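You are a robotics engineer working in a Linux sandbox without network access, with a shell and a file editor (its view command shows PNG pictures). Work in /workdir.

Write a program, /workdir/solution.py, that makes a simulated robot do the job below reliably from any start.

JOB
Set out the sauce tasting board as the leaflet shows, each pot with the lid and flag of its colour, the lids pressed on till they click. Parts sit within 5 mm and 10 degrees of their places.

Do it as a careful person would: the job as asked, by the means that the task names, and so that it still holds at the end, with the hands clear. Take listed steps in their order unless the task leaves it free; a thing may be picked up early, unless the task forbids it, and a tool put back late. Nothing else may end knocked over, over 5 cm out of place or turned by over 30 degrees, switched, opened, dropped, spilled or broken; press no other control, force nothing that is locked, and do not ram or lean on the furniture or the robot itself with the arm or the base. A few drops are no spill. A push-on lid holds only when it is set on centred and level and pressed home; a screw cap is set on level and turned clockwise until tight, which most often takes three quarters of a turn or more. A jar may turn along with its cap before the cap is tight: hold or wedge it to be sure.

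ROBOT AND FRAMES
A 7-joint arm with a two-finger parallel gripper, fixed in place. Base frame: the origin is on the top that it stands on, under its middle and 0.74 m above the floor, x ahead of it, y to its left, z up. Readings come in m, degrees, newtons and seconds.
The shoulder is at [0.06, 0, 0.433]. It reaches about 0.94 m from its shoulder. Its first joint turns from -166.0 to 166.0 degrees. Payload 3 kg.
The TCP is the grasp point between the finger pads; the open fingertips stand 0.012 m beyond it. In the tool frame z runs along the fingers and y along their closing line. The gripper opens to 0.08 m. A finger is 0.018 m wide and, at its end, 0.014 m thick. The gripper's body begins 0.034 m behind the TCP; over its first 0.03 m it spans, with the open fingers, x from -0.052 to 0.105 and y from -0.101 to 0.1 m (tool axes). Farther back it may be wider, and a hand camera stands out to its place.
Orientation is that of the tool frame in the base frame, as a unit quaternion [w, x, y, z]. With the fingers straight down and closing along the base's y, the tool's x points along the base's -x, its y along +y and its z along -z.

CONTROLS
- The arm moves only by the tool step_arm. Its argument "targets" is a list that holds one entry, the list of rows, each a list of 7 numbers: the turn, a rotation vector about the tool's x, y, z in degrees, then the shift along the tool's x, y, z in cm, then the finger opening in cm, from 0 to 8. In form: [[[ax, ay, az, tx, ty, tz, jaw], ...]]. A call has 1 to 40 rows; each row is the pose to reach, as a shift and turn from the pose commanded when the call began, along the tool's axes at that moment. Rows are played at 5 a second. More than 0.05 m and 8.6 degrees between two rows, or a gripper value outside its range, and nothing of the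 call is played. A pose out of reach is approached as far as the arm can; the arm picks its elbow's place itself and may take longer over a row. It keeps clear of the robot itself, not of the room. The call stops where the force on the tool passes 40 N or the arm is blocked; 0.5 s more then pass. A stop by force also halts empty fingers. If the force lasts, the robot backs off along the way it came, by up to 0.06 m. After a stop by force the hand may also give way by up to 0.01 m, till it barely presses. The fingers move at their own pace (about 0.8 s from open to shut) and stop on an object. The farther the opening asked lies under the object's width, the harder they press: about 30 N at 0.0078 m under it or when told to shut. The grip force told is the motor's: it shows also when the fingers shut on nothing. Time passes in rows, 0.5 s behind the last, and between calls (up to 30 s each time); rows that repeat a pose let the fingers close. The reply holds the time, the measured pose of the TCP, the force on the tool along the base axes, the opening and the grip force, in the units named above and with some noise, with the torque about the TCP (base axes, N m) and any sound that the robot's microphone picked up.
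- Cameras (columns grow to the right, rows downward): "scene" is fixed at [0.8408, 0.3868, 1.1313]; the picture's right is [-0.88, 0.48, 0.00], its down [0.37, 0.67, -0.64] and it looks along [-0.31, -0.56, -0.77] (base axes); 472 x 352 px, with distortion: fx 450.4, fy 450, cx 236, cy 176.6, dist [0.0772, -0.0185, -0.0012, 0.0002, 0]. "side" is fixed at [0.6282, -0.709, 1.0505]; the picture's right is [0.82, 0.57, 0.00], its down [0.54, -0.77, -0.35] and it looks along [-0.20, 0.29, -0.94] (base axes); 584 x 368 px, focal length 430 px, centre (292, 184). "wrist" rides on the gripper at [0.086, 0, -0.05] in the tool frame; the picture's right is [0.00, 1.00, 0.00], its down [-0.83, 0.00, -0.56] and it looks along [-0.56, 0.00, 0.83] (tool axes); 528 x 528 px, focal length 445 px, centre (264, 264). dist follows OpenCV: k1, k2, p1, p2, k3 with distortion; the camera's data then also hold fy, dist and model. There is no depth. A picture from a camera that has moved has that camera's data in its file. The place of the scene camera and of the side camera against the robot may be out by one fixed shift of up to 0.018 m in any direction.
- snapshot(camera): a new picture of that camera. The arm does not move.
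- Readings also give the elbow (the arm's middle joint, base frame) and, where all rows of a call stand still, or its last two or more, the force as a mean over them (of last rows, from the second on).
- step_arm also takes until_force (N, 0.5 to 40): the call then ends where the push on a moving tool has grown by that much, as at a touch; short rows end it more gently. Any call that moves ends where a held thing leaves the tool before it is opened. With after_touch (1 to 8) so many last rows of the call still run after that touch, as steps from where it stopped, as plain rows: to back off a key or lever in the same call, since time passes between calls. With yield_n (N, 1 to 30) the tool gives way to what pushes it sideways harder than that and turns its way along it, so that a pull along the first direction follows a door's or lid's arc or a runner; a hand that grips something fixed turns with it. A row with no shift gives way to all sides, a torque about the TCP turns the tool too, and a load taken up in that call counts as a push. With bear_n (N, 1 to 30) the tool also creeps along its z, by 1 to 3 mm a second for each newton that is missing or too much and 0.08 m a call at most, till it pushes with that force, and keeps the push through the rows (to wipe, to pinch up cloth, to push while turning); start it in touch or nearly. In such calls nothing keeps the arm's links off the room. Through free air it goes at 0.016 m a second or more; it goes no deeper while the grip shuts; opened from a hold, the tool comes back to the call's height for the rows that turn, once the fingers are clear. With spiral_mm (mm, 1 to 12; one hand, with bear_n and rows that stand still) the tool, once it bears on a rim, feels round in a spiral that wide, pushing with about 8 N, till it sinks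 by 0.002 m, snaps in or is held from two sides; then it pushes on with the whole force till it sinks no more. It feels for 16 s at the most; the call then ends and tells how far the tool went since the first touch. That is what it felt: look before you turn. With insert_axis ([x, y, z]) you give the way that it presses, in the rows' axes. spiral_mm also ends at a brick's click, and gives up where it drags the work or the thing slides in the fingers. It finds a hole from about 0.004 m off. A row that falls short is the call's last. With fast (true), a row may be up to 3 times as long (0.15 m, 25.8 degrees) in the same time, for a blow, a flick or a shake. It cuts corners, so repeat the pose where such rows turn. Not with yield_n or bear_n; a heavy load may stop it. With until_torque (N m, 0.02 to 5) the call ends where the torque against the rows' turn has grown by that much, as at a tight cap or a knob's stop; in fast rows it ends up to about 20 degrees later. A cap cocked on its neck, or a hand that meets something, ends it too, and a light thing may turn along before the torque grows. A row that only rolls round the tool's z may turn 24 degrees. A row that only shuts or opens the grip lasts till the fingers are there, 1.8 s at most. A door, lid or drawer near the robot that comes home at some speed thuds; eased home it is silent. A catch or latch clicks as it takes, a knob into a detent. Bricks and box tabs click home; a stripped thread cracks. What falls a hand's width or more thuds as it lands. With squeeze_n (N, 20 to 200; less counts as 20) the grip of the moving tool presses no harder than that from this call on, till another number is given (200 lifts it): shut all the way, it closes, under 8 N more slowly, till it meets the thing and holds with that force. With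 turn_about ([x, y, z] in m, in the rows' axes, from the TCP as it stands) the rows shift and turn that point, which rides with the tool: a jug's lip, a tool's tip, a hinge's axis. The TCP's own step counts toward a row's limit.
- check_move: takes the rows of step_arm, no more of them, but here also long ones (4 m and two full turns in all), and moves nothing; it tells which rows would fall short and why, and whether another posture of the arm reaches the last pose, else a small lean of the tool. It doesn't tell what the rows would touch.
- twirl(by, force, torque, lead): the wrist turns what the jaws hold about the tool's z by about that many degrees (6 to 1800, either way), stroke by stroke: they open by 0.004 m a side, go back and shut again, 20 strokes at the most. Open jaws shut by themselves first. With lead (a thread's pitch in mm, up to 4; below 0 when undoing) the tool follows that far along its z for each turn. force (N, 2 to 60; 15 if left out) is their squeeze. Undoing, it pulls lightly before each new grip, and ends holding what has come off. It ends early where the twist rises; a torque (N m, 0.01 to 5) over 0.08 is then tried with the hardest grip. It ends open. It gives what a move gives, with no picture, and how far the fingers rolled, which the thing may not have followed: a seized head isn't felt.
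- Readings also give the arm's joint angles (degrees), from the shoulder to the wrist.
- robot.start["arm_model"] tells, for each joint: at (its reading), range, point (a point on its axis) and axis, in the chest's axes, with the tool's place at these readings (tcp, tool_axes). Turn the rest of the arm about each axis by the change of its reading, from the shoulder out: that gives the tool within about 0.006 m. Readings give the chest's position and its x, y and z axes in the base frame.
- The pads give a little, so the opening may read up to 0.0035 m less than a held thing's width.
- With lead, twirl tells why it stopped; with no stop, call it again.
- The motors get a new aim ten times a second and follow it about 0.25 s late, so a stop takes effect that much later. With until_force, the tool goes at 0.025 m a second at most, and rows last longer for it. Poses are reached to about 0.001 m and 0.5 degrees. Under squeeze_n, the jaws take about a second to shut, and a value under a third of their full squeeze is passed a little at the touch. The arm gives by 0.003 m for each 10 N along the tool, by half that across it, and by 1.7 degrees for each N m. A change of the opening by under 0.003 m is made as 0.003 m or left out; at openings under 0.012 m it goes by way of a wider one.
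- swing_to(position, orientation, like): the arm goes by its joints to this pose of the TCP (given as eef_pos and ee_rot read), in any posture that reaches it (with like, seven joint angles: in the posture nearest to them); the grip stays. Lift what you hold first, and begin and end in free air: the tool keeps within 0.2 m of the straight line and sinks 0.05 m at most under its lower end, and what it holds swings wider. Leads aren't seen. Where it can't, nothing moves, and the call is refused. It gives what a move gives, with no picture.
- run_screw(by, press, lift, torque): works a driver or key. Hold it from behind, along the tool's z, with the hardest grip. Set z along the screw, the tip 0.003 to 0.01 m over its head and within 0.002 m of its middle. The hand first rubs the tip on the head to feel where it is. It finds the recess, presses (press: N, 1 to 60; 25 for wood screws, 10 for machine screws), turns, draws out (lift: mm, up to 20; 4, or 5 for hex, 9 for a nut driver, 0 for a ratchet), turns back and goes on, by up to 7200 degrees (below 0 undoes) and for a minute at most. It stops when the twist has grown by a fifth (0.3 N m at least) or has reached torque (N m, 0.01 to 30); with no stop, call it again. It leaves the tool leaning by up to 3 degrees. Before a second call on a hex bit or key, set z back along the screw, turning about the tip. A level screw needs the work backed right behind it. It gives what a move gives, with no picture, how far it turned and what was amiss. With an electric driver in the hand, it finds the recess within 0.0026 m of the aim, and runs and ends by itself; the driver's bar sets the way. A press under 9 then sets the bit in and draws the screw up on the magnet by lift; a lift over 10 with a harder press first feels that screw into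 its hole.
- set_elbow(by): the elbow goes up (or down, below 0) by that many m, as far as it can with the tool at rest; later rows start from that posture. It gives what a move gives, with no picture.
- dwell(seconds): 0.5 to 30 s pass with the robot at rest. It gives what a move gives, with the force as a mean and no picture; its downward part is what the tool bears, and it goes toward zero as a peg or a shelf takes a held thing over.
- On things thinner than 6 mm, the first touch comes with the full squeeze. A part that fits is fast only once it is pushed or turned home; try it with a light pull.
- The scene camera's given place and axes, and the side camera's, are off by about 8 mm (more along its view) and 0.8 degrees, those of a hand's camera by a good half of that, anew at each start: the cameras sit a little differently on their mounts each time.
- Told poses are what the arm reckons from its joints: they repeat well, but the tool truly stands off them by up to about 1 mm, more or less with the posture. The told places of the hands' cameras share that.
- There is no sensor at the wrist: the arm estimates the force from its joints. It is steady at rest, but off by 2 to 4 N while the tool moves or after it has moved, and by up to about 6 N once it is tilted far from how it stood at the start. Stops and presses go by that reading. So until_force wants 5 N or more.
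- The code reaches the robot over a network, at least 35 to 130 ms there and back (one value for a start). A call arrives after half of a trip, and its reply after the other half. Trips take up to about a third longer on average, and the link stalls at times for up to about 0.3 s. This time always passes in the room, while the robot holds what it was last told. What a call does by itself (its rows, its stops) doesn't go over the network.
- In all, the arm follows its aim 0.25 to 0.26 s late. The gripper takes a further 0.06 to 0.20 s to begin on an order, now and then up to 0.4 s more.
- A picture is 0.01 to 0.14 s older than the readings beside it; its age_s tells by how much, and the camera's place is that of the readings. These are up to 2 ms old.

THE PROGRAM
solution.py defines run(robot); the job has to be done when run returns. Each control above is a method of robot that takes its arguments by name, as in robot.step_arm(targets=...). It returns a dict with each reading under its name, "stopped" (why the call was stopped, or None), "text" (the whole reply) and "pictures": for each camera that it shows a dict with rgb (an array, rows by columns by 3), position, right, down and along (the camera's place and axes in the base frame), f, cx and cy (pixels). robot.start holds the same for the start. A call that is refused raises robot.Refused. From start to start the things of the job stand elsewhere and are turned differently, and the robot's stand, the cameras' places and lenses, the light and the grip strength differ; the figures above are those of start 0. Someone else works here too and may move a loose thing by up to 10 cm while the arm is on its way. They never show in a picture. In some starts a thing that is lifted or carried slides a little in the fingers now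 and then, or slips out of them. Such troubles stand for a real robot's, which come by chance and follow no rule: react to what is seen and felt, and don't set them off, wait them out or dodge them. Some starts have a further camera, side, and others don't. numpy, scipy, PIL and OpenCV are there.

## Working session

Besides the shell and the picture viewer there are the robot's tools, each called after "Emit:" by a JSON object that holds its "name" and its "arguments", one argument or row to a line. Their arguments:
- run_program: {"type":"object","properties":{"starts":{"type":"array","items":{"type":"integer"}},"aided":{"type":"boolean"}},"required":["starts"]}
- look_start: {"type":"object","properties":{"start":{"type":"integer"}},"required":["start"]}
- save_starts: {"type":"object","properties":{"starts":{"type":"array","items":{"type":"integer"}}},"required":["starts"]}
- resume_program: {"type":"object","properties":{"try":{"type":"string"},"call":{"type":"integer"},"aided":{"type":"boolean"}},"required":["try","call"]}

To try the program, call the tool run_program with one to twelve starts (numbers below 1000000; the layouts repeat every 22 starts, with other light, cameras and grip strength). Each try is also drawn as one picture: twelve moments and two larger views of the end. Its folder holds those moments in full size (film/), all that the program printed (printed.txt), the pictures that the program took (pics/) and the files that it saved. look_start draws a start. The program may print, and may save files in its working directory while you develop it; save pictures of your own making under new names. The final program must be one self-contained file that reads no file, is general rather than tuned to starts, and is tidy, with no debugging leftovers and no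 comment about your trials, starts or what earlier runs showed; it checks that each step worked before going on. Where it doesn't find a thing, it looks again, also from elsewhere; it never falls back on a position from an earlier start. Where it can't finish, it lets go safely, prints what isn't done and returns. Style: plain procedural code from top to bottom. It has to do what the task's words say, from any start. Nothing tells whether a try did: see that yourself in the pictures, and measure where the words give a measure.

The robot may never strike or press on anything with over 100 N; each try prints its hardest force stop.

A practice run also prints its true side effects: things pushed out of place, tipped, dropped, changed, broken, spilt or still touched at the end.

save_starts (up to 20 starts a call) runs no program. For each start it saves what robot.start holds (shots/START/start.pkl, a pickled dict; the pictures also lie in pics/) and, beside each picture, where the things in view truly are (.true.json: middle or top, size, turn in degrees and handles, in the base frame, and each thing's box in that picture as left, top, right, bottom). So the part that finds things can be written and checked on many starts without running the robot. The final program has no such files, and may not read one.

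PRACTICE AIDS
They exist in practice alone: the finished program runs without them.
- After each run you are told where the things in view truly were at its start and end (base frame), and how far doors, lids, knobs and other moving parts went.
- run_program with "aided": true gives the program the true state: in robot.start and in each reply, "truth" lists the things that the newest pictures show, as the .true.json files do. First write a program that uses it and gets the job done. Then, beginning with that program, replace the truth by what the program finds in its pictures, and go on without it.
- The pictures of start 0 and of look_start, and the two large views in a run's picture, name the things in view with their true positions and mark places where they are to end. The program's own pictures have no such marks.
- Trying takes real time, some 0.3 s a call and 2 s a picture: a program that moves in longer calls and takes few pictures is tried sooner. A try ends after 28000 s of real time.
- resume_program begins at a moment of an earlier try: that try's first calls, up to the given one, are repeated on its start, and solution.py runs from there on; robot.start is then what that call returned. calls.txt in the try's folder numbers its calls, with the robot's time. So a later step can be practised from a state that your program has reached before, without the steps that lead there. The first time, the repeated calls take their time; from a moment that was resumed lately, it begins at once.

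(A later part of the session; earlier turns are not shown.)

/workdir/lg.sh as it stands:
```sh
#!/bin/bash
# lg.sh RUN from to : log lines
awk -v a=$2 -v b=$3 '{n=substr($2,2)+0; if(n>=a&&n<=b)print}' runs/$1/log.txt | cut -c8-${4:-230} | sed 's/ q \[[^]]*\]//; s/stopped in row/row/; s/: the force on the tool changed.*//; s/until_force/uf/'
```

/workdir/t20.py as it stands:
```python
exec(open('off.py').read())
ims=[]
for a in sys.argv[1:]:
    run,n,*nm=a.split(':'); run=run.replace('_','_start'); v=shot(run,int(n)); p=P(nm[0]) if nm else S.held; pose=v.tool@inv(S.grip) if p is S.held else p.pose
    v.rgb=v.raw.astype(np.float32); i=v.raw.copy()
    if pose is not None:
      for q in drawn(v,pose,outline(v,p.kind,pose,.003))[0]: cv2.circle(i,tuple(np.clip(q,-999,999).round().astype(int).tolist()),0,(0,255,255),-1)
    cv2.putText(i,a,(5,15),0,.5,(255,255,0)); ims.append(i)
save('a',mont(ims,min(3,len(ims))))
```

```bash
cd /workdir
grep -h "STOP" runs/019_start14/log.txt runs/019_start20/log.txt | grep -v "force on the tool changed" | cut -c8-260; ./lg.sh 019_start14 97 105 150;  ./lg.sh 019_start18 255 270 150 | grep -v "see_board\|uf': 8"; ./lg.sh 019_start18 311 313 330; grep "#35 .*orange_flag" runs/019_start18/log.txt | cut -c8-100 | head -3
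```

```text
#101  . step_ 7 {'squeeze_n': 40} [497.2 -124.6 22.6] F [2 -1 -0] w60.4 q [-28 43 4 133 -41 5 -17] STOP stopped in row 1: the force on the tool passed its limit at 40 N (the readings are from after the stop); the commanded pose is now the measured one 
#100  . step_ 15 {'until_force': 9} [524.3 -147.0 22.3] F [-0 1 1] w71.4 q [-27 44 5 129 -27 8 -21] STOP stopped in row 15: the force on the tool passed its limit at 40 N (the readings are from after the stop); the commanded pose is now the measured one
#139  . step_ 7  [488.9 35.3 61.1] F [-3 1 0] w28.1 q [-8 35 9 136 -65 21 -23] !STOP stopped in row 7: the held thing left the tool; the commanded pose is now the measured one 
#97   . step_ 13  [496.6 -123.5 81.5] F [-0 1 0] w71.1  
#99  confirm orange_lid 0.13 at [496 -123 16] tilt 0 err [0.6 -0.2 0.0] ttilt 0 moved [0.7 -0.1 0.0] 
#100  . step_ 15 {'uf': 9} [497.3 -124.3 22.6] F [1 -1 3] w71.1  
#101  . step_ 7 {'squeeze_n': 40} [497.2 -124.6 22.6] F [2 -1 -0] w60.4 STOP row 1: the force on the tool
#102  . step_ 7  [497.5 -124.7 62.5] F [1 0 -1] w56.6  
#103  . step_ 10 {'uf': 6} [495.6 -123.3 23.2] F [1 2 1] w56.6  
#103  !lose orange_lid
#104  . step_ 7  [495.6 -123.2 23.1] F [1 1 1] w69.9  
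#105  . step_ 6  [496.3 -123.1 83.5] F [-1 0 -1] w69.9  
#255   see_held [-0.0 -0.0 0.3][-0.0 -0.9 -0.0] [0.74, 0.74, 0.74, 0.73, 0.74] at [218 254 97] tilt 1 err [-1.8 0.4 0.6] ttilt 0
#256   . step_ 23 {'uf': 6} [234.0 254.1 108.9] F [1 0 0] w34.7 STOP row 12: the force on the to
#256   peck 0.1
#258   see_held [-0.1 0.0 0.2][0.0 -0.6 -0.0] [0.72, 0.72, 0.73, 0.71, 0.71] at [218 255 96] tilt 1 err [-2.8 0.1 0.1] ttilt 1
#259   . step_ 24 {'uf': 6} [235.2 254.9 109.2] F [1 1 -0] w34.7 STOP row 13: the force on the t
#259   peck -0.1
#260   . step_ 3 {'bear_n': 10, 'spiral_mm': 3.5, 'insert_axis': [0.560308380751008, 0.007495476608891952, 0.8282501652825605]} [233.4 253.2 10
#260       t: 521.1|eef_pos: [0.2334, 0.2532, 0.1076]|ee_rot: [-0.007, 0.955, -0.008, -0.296]|contact_force: [1.1, 2.0, 5.8]|mean force: [0.1, 
#260   spiral 1.5
#262   see_held [-1.1 0.1 -0.6][0.1 -0.2 -0.1] [0.68, 0.7, 0.68, 0.7, 0.69] at [218 254 95] tilt 0 err [-4.0 -0.2 -0.2] ttilt 4
#263   . step_ 24 {'uf': 6} [233.2 253.7 107.8] F [1 1 -1] w34.7 STOP row 12: the force on the t
#263   peck 0.0
#264   . step_ 3 {'bear_n': 10, 'spiral_mm': 3.5, 'insert_axis': [0.5602598696251372, 0.0077728861090164275, 0.8282804239683325]} [235.7 255.2 
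#264       t: 543.9|eef_pos: [0.2357, 0.2552, 0.1064]|ee_rot: [0.002, 0.955, 0.023, -0.296]|contact_force: [-1.9, 3.1, 7.7]|mean force: [0.11, 
#264   spiral 1.4
#266   see_held [-1.6 -0.1 -0.4][-0.2 -0.4 0.1] [0.71, 0.71, 0.71, 0.51, 0.52] at [217 254 96] tilt 1 err [-4.5 -0.0 0.2] ttilt 3
#267   . step_ 24 {'uf': 6} [235.4 252.9 106.6] F [-1 1 0] w34.7 STOP row 13: the force on the t
#267   peck 0.4
#268   . step_ 3 {'bear_n': 10, 'spiral_mm': 3.5, 'insert_axis': [0.5497743482894659, -0.005164894712531517, 0.8352972463892726]} [236.3 251.2 
#268       t: 566.9|eef_pos: [0.2363, 0.2512, 0.1056]|ee_rot: [-0.004, 0.957, -0.004, -0.289]|contact_force: [-0.4, 4.2, 5.6]|mean force: [-0.2
#268   spiral 1.4
#270   see_held [-2.4 -0.1 0.6][0.0 -0.3 -0.0] [0.68, 0.72, 0.69, 0.56, 0.54] at [215 254 95] tilt 0 err [-7.6 0.7 -0.0] ttilt 3
#311 see_board [-0.1 0.5 -1.0][0.0 -0.1 0.3] total [-0.0 0.1 -0.6][-0.0 -0.1 0.0] 0.87
#311  . fit yellow_lid 1 0.19 at [268 183 63] tilt 1 err [0.5 0.6 0.5] ttilt 0
#311  . fit orange_lid 1 0.17 at [267 254 62] tilt 1 err [0.4 0.6 0.3] ttilt 0
#311  . fit red_lid 1 0.17 at [267 326 62] tilt 1 err [0.5 0.3 0.4] ttilt 0
#311  . fit green_lid 1 0.18 at [267 398 62] tilt 1 err [-0.0 -0.1 -0.0] ttilt 0
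#311  . fit orange_cup 1 0.13 at [350 174 56] tilt 1 err [0.5 0.4 1.2] ttilt 0
#311  . fit yellow_flag 1 0.22 at [217 183 62] tilt 4 err [0.1 0.9 0.2] ttilt 4
#311  . fit orange_flag 1 -0.58 at [238 288 -48] tilt 6 err [36.5 7.4 -86.1] ttilt 90
#311  . fit orange_flag 1 -0.38 at [186 232 45] tilt 7 err [-14.8 -49.3 7.4] ttilt 90
#311  . fit orange_flag 1 -0.40 at [164 327 46] tilt 1 err [-36.9 46.1 8.2] ttilt 90
#311  . fit orange_flag 1 -0.58 at [147 390 1] tilt 3 err [-54.1 109.1 -37.2] ttilt 90
#311  . fit orange_flag 1 -0.58 at [149 139 1] tilt 2 err [-52.2 -142.4 -37.1] ttilt 90
#311  . fit orange_flag 1 -0.43 at [191 226 58] tilt 1 err [-9.9 -54.9 19.6] ttilt 90
#311  . fit red_flag 1 0.15 at [220 326 62] tilt 2 err [1.4 -0.1 0.5] ttilt 0
#311  . fit green_flag 1 0.20 at [219 398 62] tilt 0 err [-0.1 0.3 0.1] ttilt 0
#311  . fit orange_flag 894 0.24 at [201 281 39] tilt 90 err [0.3 0.3 0.7] ttilt 90
#311 find_parts 3 lost: []
#313  . step_ 11  [378.5 78.4 392.0] F [1 0 -1] w80.0 !STOP row 11: the arm was blocked; the commanded pose is now the measured one 
#313 !travel failed
#35  . fit orange_flag 1 -0.58 at [256 -61 38] tilt 2 err [-133.7 -249.0 -11.8] ttilt 0
#35  . fit orange_flag 1 -0.58 at [-25 698 -41] tilt 4 err [-414.9 509.6 -90.7] ttilt 0
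#35  . fit orange_flag 1 -0.58 at [152 193 31] tilt 3 err [-238.2 4.9 -18.6] ttilt 0
```

```bash
cd /workdir && grep "#31[0235] \|#33[03] " runs/019_start18/log.txt | grep step_ | cut -c8-110; grep "orange_flag" runs/019_start2/log.txt | tail -9 | cut -c8-140; ./lg.sh 019_start18 243 253 150 | grep -v "see_board\|uf': 8"; python3 t20.py 019_18:258 019_18:314:red_flag
```

```text
#310  . step_ 17  [321.9 226.6 297.9] F [1 -0 0] w80.0 q [68 -26 -29 165 -33 38 -93]  
#313  . step_ 11  [378.5 78.4 392.0] F [1 0 -1] w80.0 q [60 -60 -47 162 -44 64 -164] !STOP stopped in r
#315   . step_ 2  [378.5 78.4 392.0] F [1 0 -1] w80.0 q [60 -60 -47 162 -44 64 -164]  
#330  . step_ 11  [302.0 -9.2 411.9] F [0 0 -1] w80.0 q [49 -46 -45 150 -19 99 25]  
#333  . step_ 17  [319.1 -72.1 411.5] F [-1 2 -1] w80.0 q [47 -62 -52 150 -32 98 -14] !STOP stopped in 
#369 == PLAN orange_flag final cost 2.3 lean 12,12 
#373  !confirm orange_flag -0.06 LOST was at [267 -396 57] tilt 0 err [0.2 0.3 -4.5] ttilt 4 
#384  . fit orange_flag 1 0.16 at [268 -396 64] tilt 3 err [0.6 0.2 2.3] ttilt 4
#411  . fit orange_flag 1 0.01 at [268 -395 57] tilt 2 err [0.7 0.8 -4.6] ttilt 4
#411 == PLAN orange_flag final cost 3.1 lean 0,0 
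#416  confirm orange_flag -0.10 at [267 -396 57] tilt 0 err [0.1 0.3 -4.7] ttilt 4 moved [0.0 0.0 0.0] 
#429  insert orange_flag pecks 2 
#432  confirm orange_flag 0.09 at [270 -396 63] tilt 0 err [0.6 -0.3 0.6] ttilt 0 moved [0.1 0.1 0.0] inplace
#459  . fit orange_flag 1 0.14 at [269 -395 63] tilt 0 err [0.1 0.7 1.5] ttilt 0
#243  confirm orange_flag 0.08 at [390 188 50] tilt 0 err [-0.3 0.5 0.0] ttilt 0 moved [-0.6 0.4 0.0] 
#244  . step_ 15 {'uf': 9} [403.7 189.0 87.9] F [0 1 -1] w48.4  
#245  . step_ 8 {'uf': 5} [403.7 188.9 82.9] F [-1 0 -1] w48.4  
#246  . step_ 7 {'squeeze_n': 40} [403.7 188.9 83.0] F [-1 0 -1] w34.7  
#247  . step_ 6  [403.3 189.0 122.4] F [0 1 -2] w34.7  
#249    . step_ 13  [233.1 255.1 139.6] F [0 0 -1] w34.7  
#250   see_held [-0.4 -0.1 -0.3][-0.2 0.1 0.1] [0.73, 0.73, 0.73, 0.73, 0.72] at [219 255 107] tilt 0 err [-0.9 0.1 0.0] ttilt 1
#252   see_held [-0.3 -0.2 0.3][-0.1 -0.2 0.1] [0.74, 0.74, 0.74, 0.74, 0.74] at [218 255 97] tilt 1 err [-1.7 0.0 0.1] ttilt 1
#253   . step_ 23 {'uf': 6} [233.9 254.9 108.8] F [1 0 -0] w34.7 STOP row 13: the force on the t
#253   peck 0.1
```

View /workdir/v/a.png

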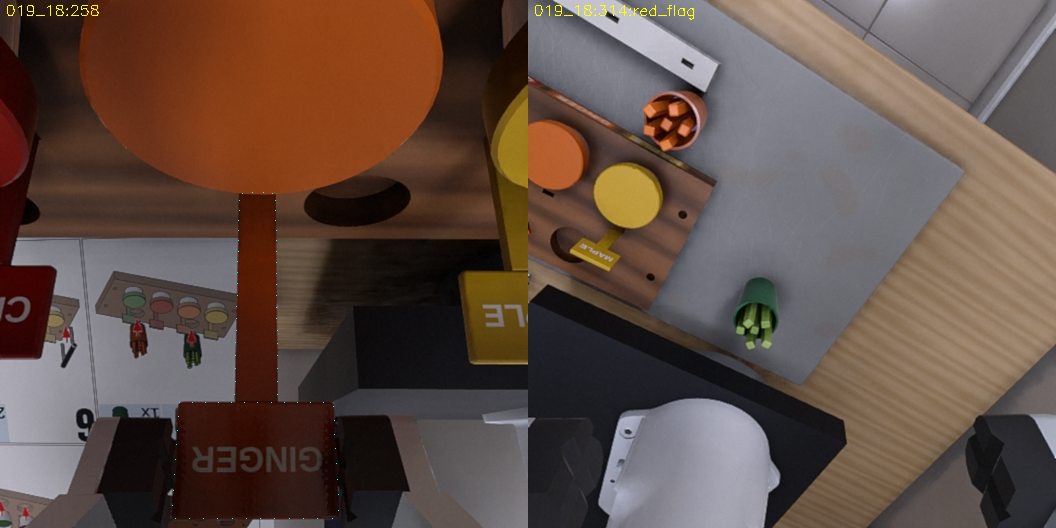

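```bash
cd /workdir && wc -l src/*.py && cat src/a_base.py src/b_motion.py
```

```text
  204 src/a_base.py
  243 src/b_motion.py
  274 src/c_see.py
  266 src/d_parts.py
  179 src/f_plan.py
  251 src/g_job.py
   71 src/z_dev.py
 1488 total
"""Sets out the sauce tasting board in the leaflet's order: pots, lids, flags, cups, handles.

Lengths are in metres, angles in degrees, poses are 4x4 matrices in the base frame.
The board's frame lies on the table under its middle, x towards its labelled front, y along it.
A part's frame lies in the middle of its foot, z towards its top.
"""
import re
from types import SimpleNamespace

import cv2
import numpy as np
from numpy.linalg import inv, norm
from scipy import ndimage
from scipy.optimize import least_squares
from scipy.spatial.transform import Rotation

S = SimpleNamespace()


# ---------------------------------------------------------------- geometry

def shift(x=0.0, y=0.0, z=0.0):
    pose = np.eye(4)
    pose[:3, 3] = x, y, z
    return pose


def turn(x=0.0, y=0.0, z=0.0):
    pose = np.eye(4)
    pose[:3, :3] = cv2.Rodrigues(np.radians([float(x), float(y), float(z)]))[0]
    return pose


def nudge(six):
    """A small motion given as three millimetres and three degrees."""
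    return shift(*np.asarray(six[:3]) / 1000) @ turn(*six[3:6])


def apply(pose, points):
    return np.asarray(points) @ pose[:3, :3].T + pose[:3, 3]


def rotvec(pose):
    return Rotation.from_matrix(pose[..., :3, :3]).as_rotvec(degrees=True)


def unit(vectors):
    return vectors / (norm(vectors, axis=-1, keepdims=True) + 1e-12)


def angle_between(a, b):
    return np.degrees(np.arccos(np.clip(unit(a) @ unit(b), -1, 1)))


def apart(a, b):
    return norm(a[:3, 3] - b[:3, 3])


def blend(a, b, share):
    step = inv(a) @ b
    return a @ shift(*step[:3, 3] * share) @ turn(*rotvec(step) * share)


def ring(radius, z=0.0, count=60):
    a = np.arange(count) * 2 * np.pi / count
    return np.c_[radius * np.cos(a), radius * np.sin(a), np.full(count, z)]


def cone(low_radius, high_radius, low, high):
    return np.vstack([ring(low_radius, low), ring(high_radius, high)])


def grid(x0, x1, y0, y1, z0, z1, step=9.0):
    """Points that fill a box; by default only its corners."""
    axes = [np.linspace(a, b, int(np.ceil((b - a) / step)) + 1) for a, b in ((x0, x1), (y0, y1), (z0, z1))]
    return np.stack(np.meshgrid(*axes, indexing="ij"), -1).reshape(-1, 3)


def slab(half_x, half_y, low, high):
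    return grid(-half_x, half_x, -half_y, half_y, low, high)


def first_item(pair):
    return pair[0]


def tilt(pose):
    return angle_between(pose[:3, 2], UP)


def stood_up(pose):
    """The pose's orientation, turned the shortest way until its z points up."""
    axis = unit(np.cross(pose[:3, 2], UP))
    return turn(*axis * tilt(pose)) @ shift(*-pose[:3, 3]) @ pose


UP = np.array([0.0, 0.0, 1.0])
DOWN = turn(y=180)
SHOULDER = np.array([0.06, 0.0, 0.433])
LENS = shift(0.086, 0, -0.05) @ turn(y=-34.25) @ turn(z=90)


# ---------------------------------------------------------------- the kit

MAT_TOP, WELL_FLOOR, BOARD_TOP, POT_RIM, LID_SEAT = 0.010, 0.022, 0.036, 0.064, 0.056
POT_ROW, FLAG_ROW, CUP_ROW = 0.042, -0.006, -0.048
COLUMN = {"yellow": -0.108, "orange": -0.036, "red": 0.036, "green": 0.108}
CUP_COLUMN = {"green": -0.072, "orange": 0.072}
HANDLE_COLUMN = (-0.156, 0.156)

MAT = (-0.105, 0.215, -0.38, 0.38)
FLAG_RACK = (0.152, 0.178, -0.125, 0.125, -1, 0.032)
HANDLE_RACK = (-0.089, 0.015, 0.225, 0.335, -1, 0.024)
TRAY = (-0.157, -0.031, 0.41, 0.611, -1, 0.013, 0.015)
TRAY_FOOD = (-0.145, -0.045, 0.43, 0.61, -1, 0.045, 0.018)

BAR = shift(z=0.064) @ turn(y=90)
ROUND = ("pot", "lid", "cup")
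BODIES = {"pot": [cone(0.0188, 0.02305, 0.0012, 0.0335), cone(0.02, 0.0255, 0, 0.042)],
          "lid": [cone(0.02895, 0.02905, 0, 0.0105)],
          "cup": [cone(0.0185, 0.023, 0, 0.06)],
          "flag": [slab(0.00195, 0.0178, 0.0562, 0.0798), np.vstack([slab(0.002, 0.005, 0.0018, 0.056), slab(0.001, 0.0038, 0, 0)])],
          "handle": [apply(BAR, cone(0.007, 0.007, -0.052, 0.052)),
                     *(np.vstack([cone(0.004, 0.004, 0.0012, 0.057), ring(0.0028)]) + [x, 0, 0] for x in (-0.04, 0.04))]}
RIMS = {"pot": (ring(0.0195), ring(0.02305, 0.0335)), "lid": (ring(0.029), ring(0.029, 0.0105)),
        "cup": (ring(0.0185), ring(0.021, 0.06))}
STICKS = cone(0.02, 0.022, 0.06, 0.091)
LYING = {"pot": turn(y=82.5), "cup": turn(y=85.7), "flag": turn(y=90), "handle": turn(x=87.3)}
HEART = {"pot": 0.028, "lid": 0.007, "cup": 0.04, "flag": 0.064, "handle": 0.064}
FILLING = {kind: np.vstack([(1 - share) * body + share * np.roll(body, len(body) // 2 + 1, 0)
                            for body in bodies + [STICKS] * (kind == "cup") for share in (0, 0.2, 0.4)])
           for kind, bodies in BODIES.items()}


def kit():
    """The parts in the leaflet's order, each with its place on the board."""
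    places = [("pot", colour, shift(POT_ROW, y, WELL_FLOOR)) for colour, y in COLUMN.items()]
    places += [("lid", colour, shift(POT_ROW, y, LID_SEAT)) for colour, y in COLUMN.items()]
    places += [("flag", colour, shift(FLAG_ROW, y, WELL_FLOOR)) for colour, y in COLUMN.items()]
    places += [("cup", colour, shift(CUP_ROW, y, WELL_FLOOR)) for colour, y in CUP_COLUMN.items()]
    places += [("handle", "black", shift(0, y, WELL_FLOOR)) for y in HANDLE_COLUMN]
    return [SimpleNamespace(kind=kind, colour=colour, place=place, pose=None, hints=[], doubted=None, pressed=False)
            for kind, colour, place in places]


def partner(part, kind):
    """The other part of that kind which has this one's colour, if there is one."""
    return next((other for other in S.parts if other is not part and (other.kind, other.colour) == (kind, part.colour)), None)


def heart(kind, pose):
    """The middle of a part's coloured bulk."""
    return apply(pose, UP * HEART[kind])


# ---------------------------------------------------------------- arm model

def forward(joints):
    """Tool poses, joint places and joint axes for rows of joint angles."""
    model, chest = S.robot.start["arm_model"], np.array(S.robot.start["chest position"])
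    poses = np.tile(np.eye(4), (len(joints), 1, 1))
    places, axes = [], []
    for j in range(7):
        axis, place = unit(np.array(model["axis"][j])), chest + model["point"][j]
        places.append(poses[:, :3, :3] @ place + poses[:, :3, 3])
        axes.append(poses[:, :3, :3] @ axis)
        cross = np.cross(np.eye(3), axis)
        a = np.radians(joints[:, j] - model["at"][j])[:, None, None]
        step = np.tile(np.eye(4), (len(joints), 1, 1))
        step[:, :3, :3] += np.sin(a) * cross + (1 - np.cos(a)) * (cross @ cross)
        step[:, :3, 3] = place - step[:, :3, :3] @ place
        poses = poses @ step
    home = shift(*chest + model["tcp"])
    home[:3, :3] = Rotation.from_matrix(np.array(model["tool_axes"]).T).as_matrix()
    return poses @ home, np.stack(places, 1), np.stack(axes, 1)


def postures(goals):
    """Elbow-up joint angles for tool poses, and the strain of each (inf: out of reach)."""
    goals = np.array(goals)
    low, high = np.array(S.robot.start["arm_model"]["range"]).T
    easy_low, easy_high = low + [25, 30, 100, 36, 40, 20, 32], high - [25, 8, 100, 7, 40, 20, 32]
    habit = np.array([0, 0, 0.01, 0, 0.002, 0, 0])
    bearing = np.degrees(np.arctan2(goals[:, 1, 3], goals[:, 0, 3] - SHOULDER[0]))
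    heading = np.degrees(np.arctan2(-goals[:, 1, 0] - goals[:, 0, 1], goals[:, 1, 1] - goals[:, 0, 0]))
    joints = np.tile([0.0, 25, 0, 120, 0, 35, 0], (len(goals), 1))
    joints[:, 0], joints[:, 6] = bearing, (bearing - heading + 225) % 360 - 225
    for weight in np.r_[np.geomspace(10, 1500, 26), [1500] * 8]:
        poses, places, axes = forward(joints)
        miss = np.c_[goals[:, :3, 3] - poses[:, :3, 3],
                     0.2 * np.radians(rotvec(goals[:, :3, :3] @ poses[:, :3, :3].transpose(0, 2, 1)))]
        slope = np.radians(weight) * np.concatenate([np.cross(axes, poses[:, None, :3, 3] - places), 0.2 * axes], 2)
        beyond = joints - np.clip(joints, easy_low, easy_high)
        stiff = (beyond != 0) / np.where(beyond > 0, np.minimum(high - easy_high, 18), 18)
        damping = 2e-4 + 2e-4 * weight ** 2 * norm(miss, axis=1, keepdims=True)
        normal = slope @ slope.transpose(0, 2, 1) + (stiff ** 2 + habit ** 2 + damping)[:, :, None] * np.eye(7)
        pull = (slope @ miss[:, :, None])[:, :, 0] * weight - stiff ** 2 * beyond - habit ** 2 * joints
        step = np.linalg.solve(normal, pull[:, :, None])[:, :, 0]
        joints = joints + step / np.maximum(1, np.abs(step).max(1, keepdims=True) / 25)
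    strain = ((stiff * beyond) ** 2 + (habit * joints) ** 2).sum(1)
    good = (norm(miss, axis=1) < 0.001) & (joints > low + 1).all(1) & (joints < high - 1).all(1)
    return joints, np.where(good, strain, np.inf)


# ---------------------------------------------------------------- moving

def take_reading(reply):
    """Notes the tool's pose, a click, and whether the held part has left the fingers."""
    w, x, y, z = reply["ee_rot"]
    S.reply = reply
    S.tool = shift(*reply["eef_pos"])
    S.tool[:3, :3] = Rotation.from_quat([x, y, z, w]).as_matrix()
    S.clicked = S.clicked or bool(re.search(r"heard.*(snap|click)", reply["text"]))
    if S.held and ("left the tool" in reply["text"] or reply["width"] < S.width / 2):
        lose(S.held)


def lose(part):
    """Notes that the part is not where it was believed to be, but likely somewhere under the hand."""
    S.held, part.pose, part.hints = None, None, [S.tool[:3, 3] * [1, 1, 0] + BOARD_TOP * UP]


def rows_for(poses):
    """Poses as rows from the present aim, their turns running on past half a turn."""
    rows, before = [], np.zeros(3)
    for step in inv(S.aim) @ poses:
        short = rotvec(step)
        before = min(short, short - 360 * unit(short), key=lambda angles: norm(angles - before))
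        rows.append([*before.tolist(), *(step[:3, 3] * 100).tolist(), float(S.jaw * 100)])
    return [rows]


def play(poses, **options):
    """Runs the tool through the poses, one a row. False if it was stopped or fell short."""
    while poses:
        count = 1
        while count < min(40, len(poses)) and norm(rotvec(inv(S.aim) @ poses[count])) < 165:
            count += 1
        take_reading(S.robot.step_arm(targets=rows_for(poses[:count]), **options))
        if S.reply["stopped"] or "out of reach" in S.reply["text"]:
            S.aim = S.tool
            return False
        S.aim, poses = poses[count - 1], poses[count:]
    return True


def in_rows(corners, pace):
    """Cuts a path into rows of at most pace metres and 8 degrees, eased at both ends."""
    sizes = [max(apart(a, b) / pace, norm(rotvec(inv(a) @ b)) / 8, 1e-6) for a, b in zip(corners, corners[1:])]
    marks = np.r_[0, np.cumsum(sizes)]
    speeds = np.r_[0.5, np.ones(int(marks[-1])), 0.5]
    rows = []
    for along in np.cumsum(speeds) / speeds.sum() * marks[-1]:
        k = min(np.searchsorted(marks, along) - 1, len(sizes) - 1)
        rows.append(blend(corners[k], corners[k + 1], (along - marks[k]) / sizes[k]))
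    return rows


def move(goal, pace=0.02, **options):
    return play(in_rows([S.aim, goal], pace) + [goal], **options)


def feel(path, pace, force, slack):
    """Follows the path until a touch. The force reading is rough, so a stop more than slack from its end is tried again."""
    held = S.held
    play(in_rows([S.aim] + path, pace) + path[-1:], until_force=force)
    if apart(S.tool, path[-1]) > slack and S.held is held:
        left = [pose for pose in path if pose[2, 3] < S.tool[2, 3]][:-1] + path[-1:]
        play(in_rows([S.aim] + left, pace) + path[-1:], until_force=force)
    return apart(S.tool, path[-1]) <= slack


def set_jaw(opening, **options):
    S.jaw = min(opening, 0.08)
    play([S.aim] * 7, **options)


# ---------------------------------------------------------------- keeping clear

def solid(frame, x0, x1, y0, y1, z0, z1, rounding=0.0):
    """A box whose upright edges may be rounded, up to a cylinder."""
    pose = frame @ shift((x0 + x1) / 2, (y0 + y1) / 2, (z0 + z1) / 2)
    return SimpleNamespace(inverse=inv(pose), half=np.array([x1 - x0, y1 - y0, z1 - z0]) / 2, rounding=rounding)


def drum(frame, radius, z0, z1):
    return solid(frame, -radius, radius, -radius, radius, z0, z1, radius)


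def distance(points, body):
    """From each point to the solid; below zero inside it."""
    x, y, z = (np.abs(apply(body.inverse, points)) - body.half + [body.rounding, body.rounding, 0]).T
    side = np.hypot(np.maximum(x, 0), np.maximum(y, 0)) + np.minimum(np.maximum(x, y), 0) - body.rounding
    return np.maximum(side, z)


def gaps(points, solids):
    """The least distance to each solid; exact only for the near ones."""
    rough = [distance(points[::13], body).min() for body in solids]
    return np.array([gap if gap > 0.06 else distance(points, body).min() for gap, body in zip(rough, solids)])


def part_solids(kind, pose):
    if kind == "flag":
        return [solid(pose, -0.002, 0.002, -0.018, 0.018, 0.055, 0.08), solid(pose, -0.002, 0.002, -0.005, 0.005, 0, 0.055)]
    if kind == "handle":
        return [drum(pose @ BAR, 0.007, -0.052, 0.052), *(drum(pose @ shift(x), 0.004, 0, 0.06) for x in (-0.04, 0.04))]
    drums = {"pot": [(0.0225, 0, 0.02), (0.0255, 0.02, 0.042)], "lid": [(0.029, 0, 0.012)],
             "cup": [(0.021, 0, 0.091), (0.023, 0.03, 0.06)]}
    return [drum(pose, *size) for size in drums[kind]]


def supports():
    """What parts can rest on: table, mat, board, the racks of flags and handles."""
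    return [solid(S.station, -2, 2, -2, 2, -1, 0), solid(S.station, *MAT, -1, MAT_TOP),
            solid(S.board, -0.08, 0.08, -0.17, 0.17, -1, BOARD_TOP),
            solid(S.station, *FLAG_RACK), solid(S.station, *HANDLE_RACK)]


def surroundings():
    """The robot's stand, foot and post, and once they are found, the tray and the leaflet."""
    base = np.eye(4)
    stand = [solid(base, -0.3, 0.147, -0.135, 0.228, 0, 0.101), drum(shift(0.05), 0.085, 0.1, 0.5),
             drum(shift(-0.18, 0.17), 0.06, 0, 1.5)]
    return stand + S.beside


def obstacles(but=None):
    parts = [part for part in S.parts if part.pose is not None and part is not but and part is not S.held]
    return supports() + surroundings() + [body for part in parts for body in part_solids(part.kind, part.pose)]


def skin(*limits, step=0.01):
    """Points on the faces of a box."""
    points = grid(*limits, step)
    return points[((points == points.min(0)) | (points == points.max(0))).any(1)]


PALM = np.vstack([skin(-0.022, 0.022, -0.1, 0.1, -0.034, -0.034), skin(-0.029, 0.029, -0.103, 0.103, -0.11, -0.045),
                  skin(-0.053, -0.03, -0.02, 0.02, -0.08, -0.038), skin(0.03, 0.106, -0.016, 0.016, -0.075, -0.034),
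                  cone(0.085, 0.095, -0.11, -0.15), cone(0.06, 0.06, -0.2, -0.28)])
FINGER = np.vstack([grid(-0.009 - slant / 8, 0.009 + slant / 8, slant / 2, 0.014 + slant, z, z, 0.005)
                    for z in np.linspace(-0.032, 0.012, 10) for slant in [np.interp(z, [-0.03, -0.008], [0.014, 0])]])


def fingers(opening):
    return [(FINGER + [0, opening / 2, 0]) * [1, side, 1] for side in (1, -1)]


def hand(opening):
    return np.vstack([PALM, *fingers(opening)])


def swept(points, poses):
    return np.vstack([apply(pose, points) for pose in poses])


def within_reach(pose):
    """The pose, moved out or in until the wrist is neither too near to the shoulder nor too far from it."""
    along = pose[:3, 2]
    flange = pose[:3, 3] - 0.207 * along - SHOULDER
    outward = unit(flange * [1, 1, 0])
    wrist = flange - 0.088 * unit(outward - outward @ along * along)
    near, far = np.sqrt(np.maximum(np.array([0.235, 0.705]) ** 2 - wrist[2] ** 2, 0))
    return shift(*outward * (np.clip(wrist @ outward, near, far) - wrist @ outward)) @ pose


def raised(pose, height):
    """The pose drawn back and up to at least that height."""
    way = unit(UP - pose[:3, 2])
    return within_reach(shift(*way * max(0, height - pose[2, 3]) / way[2]) @ pose)


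def polar(pose, last_joint):
    """A tool pose as bearing, radius and height from the shoulder, two leans, and the roll nearest to the last joint's angle."""
    x, y, z = pose[:3, 3] - SHOULDER
    bearing = np.degrees(np.arctan2(y, x))
    leant = turn(z=-bearing) @ pose @ DOWN
    roll = last_joint + (180 - rotvec(stood_up(leant))[2] - last_joint) % 360 - 180
    return np.r_[bearing, np.hypot(x, y), z, rotvec(leant @ inv(stood_up(leant)))[:2], roll]


def across(first, last):
    """Poses that lead round the shoulder from one to the other, rolling the way that the last joint can."""
    ends = polar(first, S.reply["joint angles"][6]), polar(last, postures([last])[0][0, 6])
    count = 2 + int(np.abs((ends[1] - ends[0]) / [2, 0.02, 0.02, 6, 6, 12]).max())
    return [within_reach(shift(*SHOULDER) @ turn(z=bearing) @ shift(radius, 0, z) @ turn(*leans) @ turn(z=-roll) @ DOWN)
            for bearing, radius, z, *leans, roll in np.linspace(*ends, count)]


def way_up(pose, height, points, solids):
    """Poses that lead from this one up to the height: straight up, or slanting where the arm or the room call for it."""
    rises = np.linspace(0, height - pose[2, 3], 5)[1:]
    outward = unit((pose[:3, 3] - SHOULDER) * [1, 1, 0])
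    ways = (UP, 3 * UP - pose[:3, 2], UP - pose[:3, 2], 5 * UP + outward, 2 * UP + outward)
    paths = [[shift(*way / way[2] * rise) @ pose for rise in rises] for way in ways]
    paths.append([raised(pose, pose[2, 3] + rise) for rise in rises])
    strains = np.minimum(postures(np.vstack(paths))[1], 100).reshape(len(paths), -1).mean(1)
    room = [min(gaps(swept(points, path), solids).min(), 0.008) for path in paths]
    return paths[np.argmax(room - 0.0005 * strains - 0.0002 * np.arange(len(paths)))]


def route(goal):
    """Up, across and down, at the first height that clears everything."""
    points, solids, lowest = hand(max(S.jaw, S.reply["width"])), obstacles(), 0.14
    if S.held:
        points = np.vstack([points, apply(inv(S.grip), FILLING[S.held.kind])])
        lowest = 0.19 * any(part.pose is None for part in S.parts)
    best = (-np.inf, None)
    for height in max(lowest, S.aim[2, 3], goal[2, 3]) + np.arange(0, 0.21, 0.015):
        up, down = (way_up(pose, height, points, solids) for pose in (S.aim, goal))
        path = up + across(up[-1], down[-1]) + down[::-1]
        room = gaps(swept(points, path[3:-3]), solids).min()
        best = max(best, (room - 0.02 * height, path), key=first_item)
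        if room > 0.016:
            break
    return best[1] + [goal]


def can_follow(path):
    return "fall short" not in S.robot.check_move(targets=rows_for(path[:-3:1 + len(path) // 30] + path[-3:]))["text"]


def swing(goal):
    """Goes by the joints, high over the table, into an easy posture."""
    over = raised(goal, 0.3)
    x, y, z, w = Rotation.from_matrix(over[:3, :3]).as_quat().tolist()
    joints, strain = postures([over])
    play(in_rows([S.aim] + route(raised(S.aim, 0.3)), 0.04))
    try:
        take_reading(S.robot.swing_to(position=over[:3, 3].tolist(), orientation=[w, x, y, z],
                                      **({"like": joints[0].tolist()} if strain[0] < np.inf else {})))
    except S.robot.Refused:
        return
    S.aim = S.tool


def travel(goal):
    """Takes the tool to a pose in free air. True if it got there with what it held."""
    S.aim, held = S.tool, S.held
    path = route(goal)
    twisted = not held and (abs(S.reply["joint angles"][2]) > 45 or abs(S.reply["joint angles"][4]) > 110)
    if twisted or not can_follow(path):
        swing(goal)
        path = route(goal)
    play(in_rows([S.aim] + path, 0.03 if held else 0.045) + [goal])
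    return apart(S.tool, goal) < 0.01 and S.held is held
```

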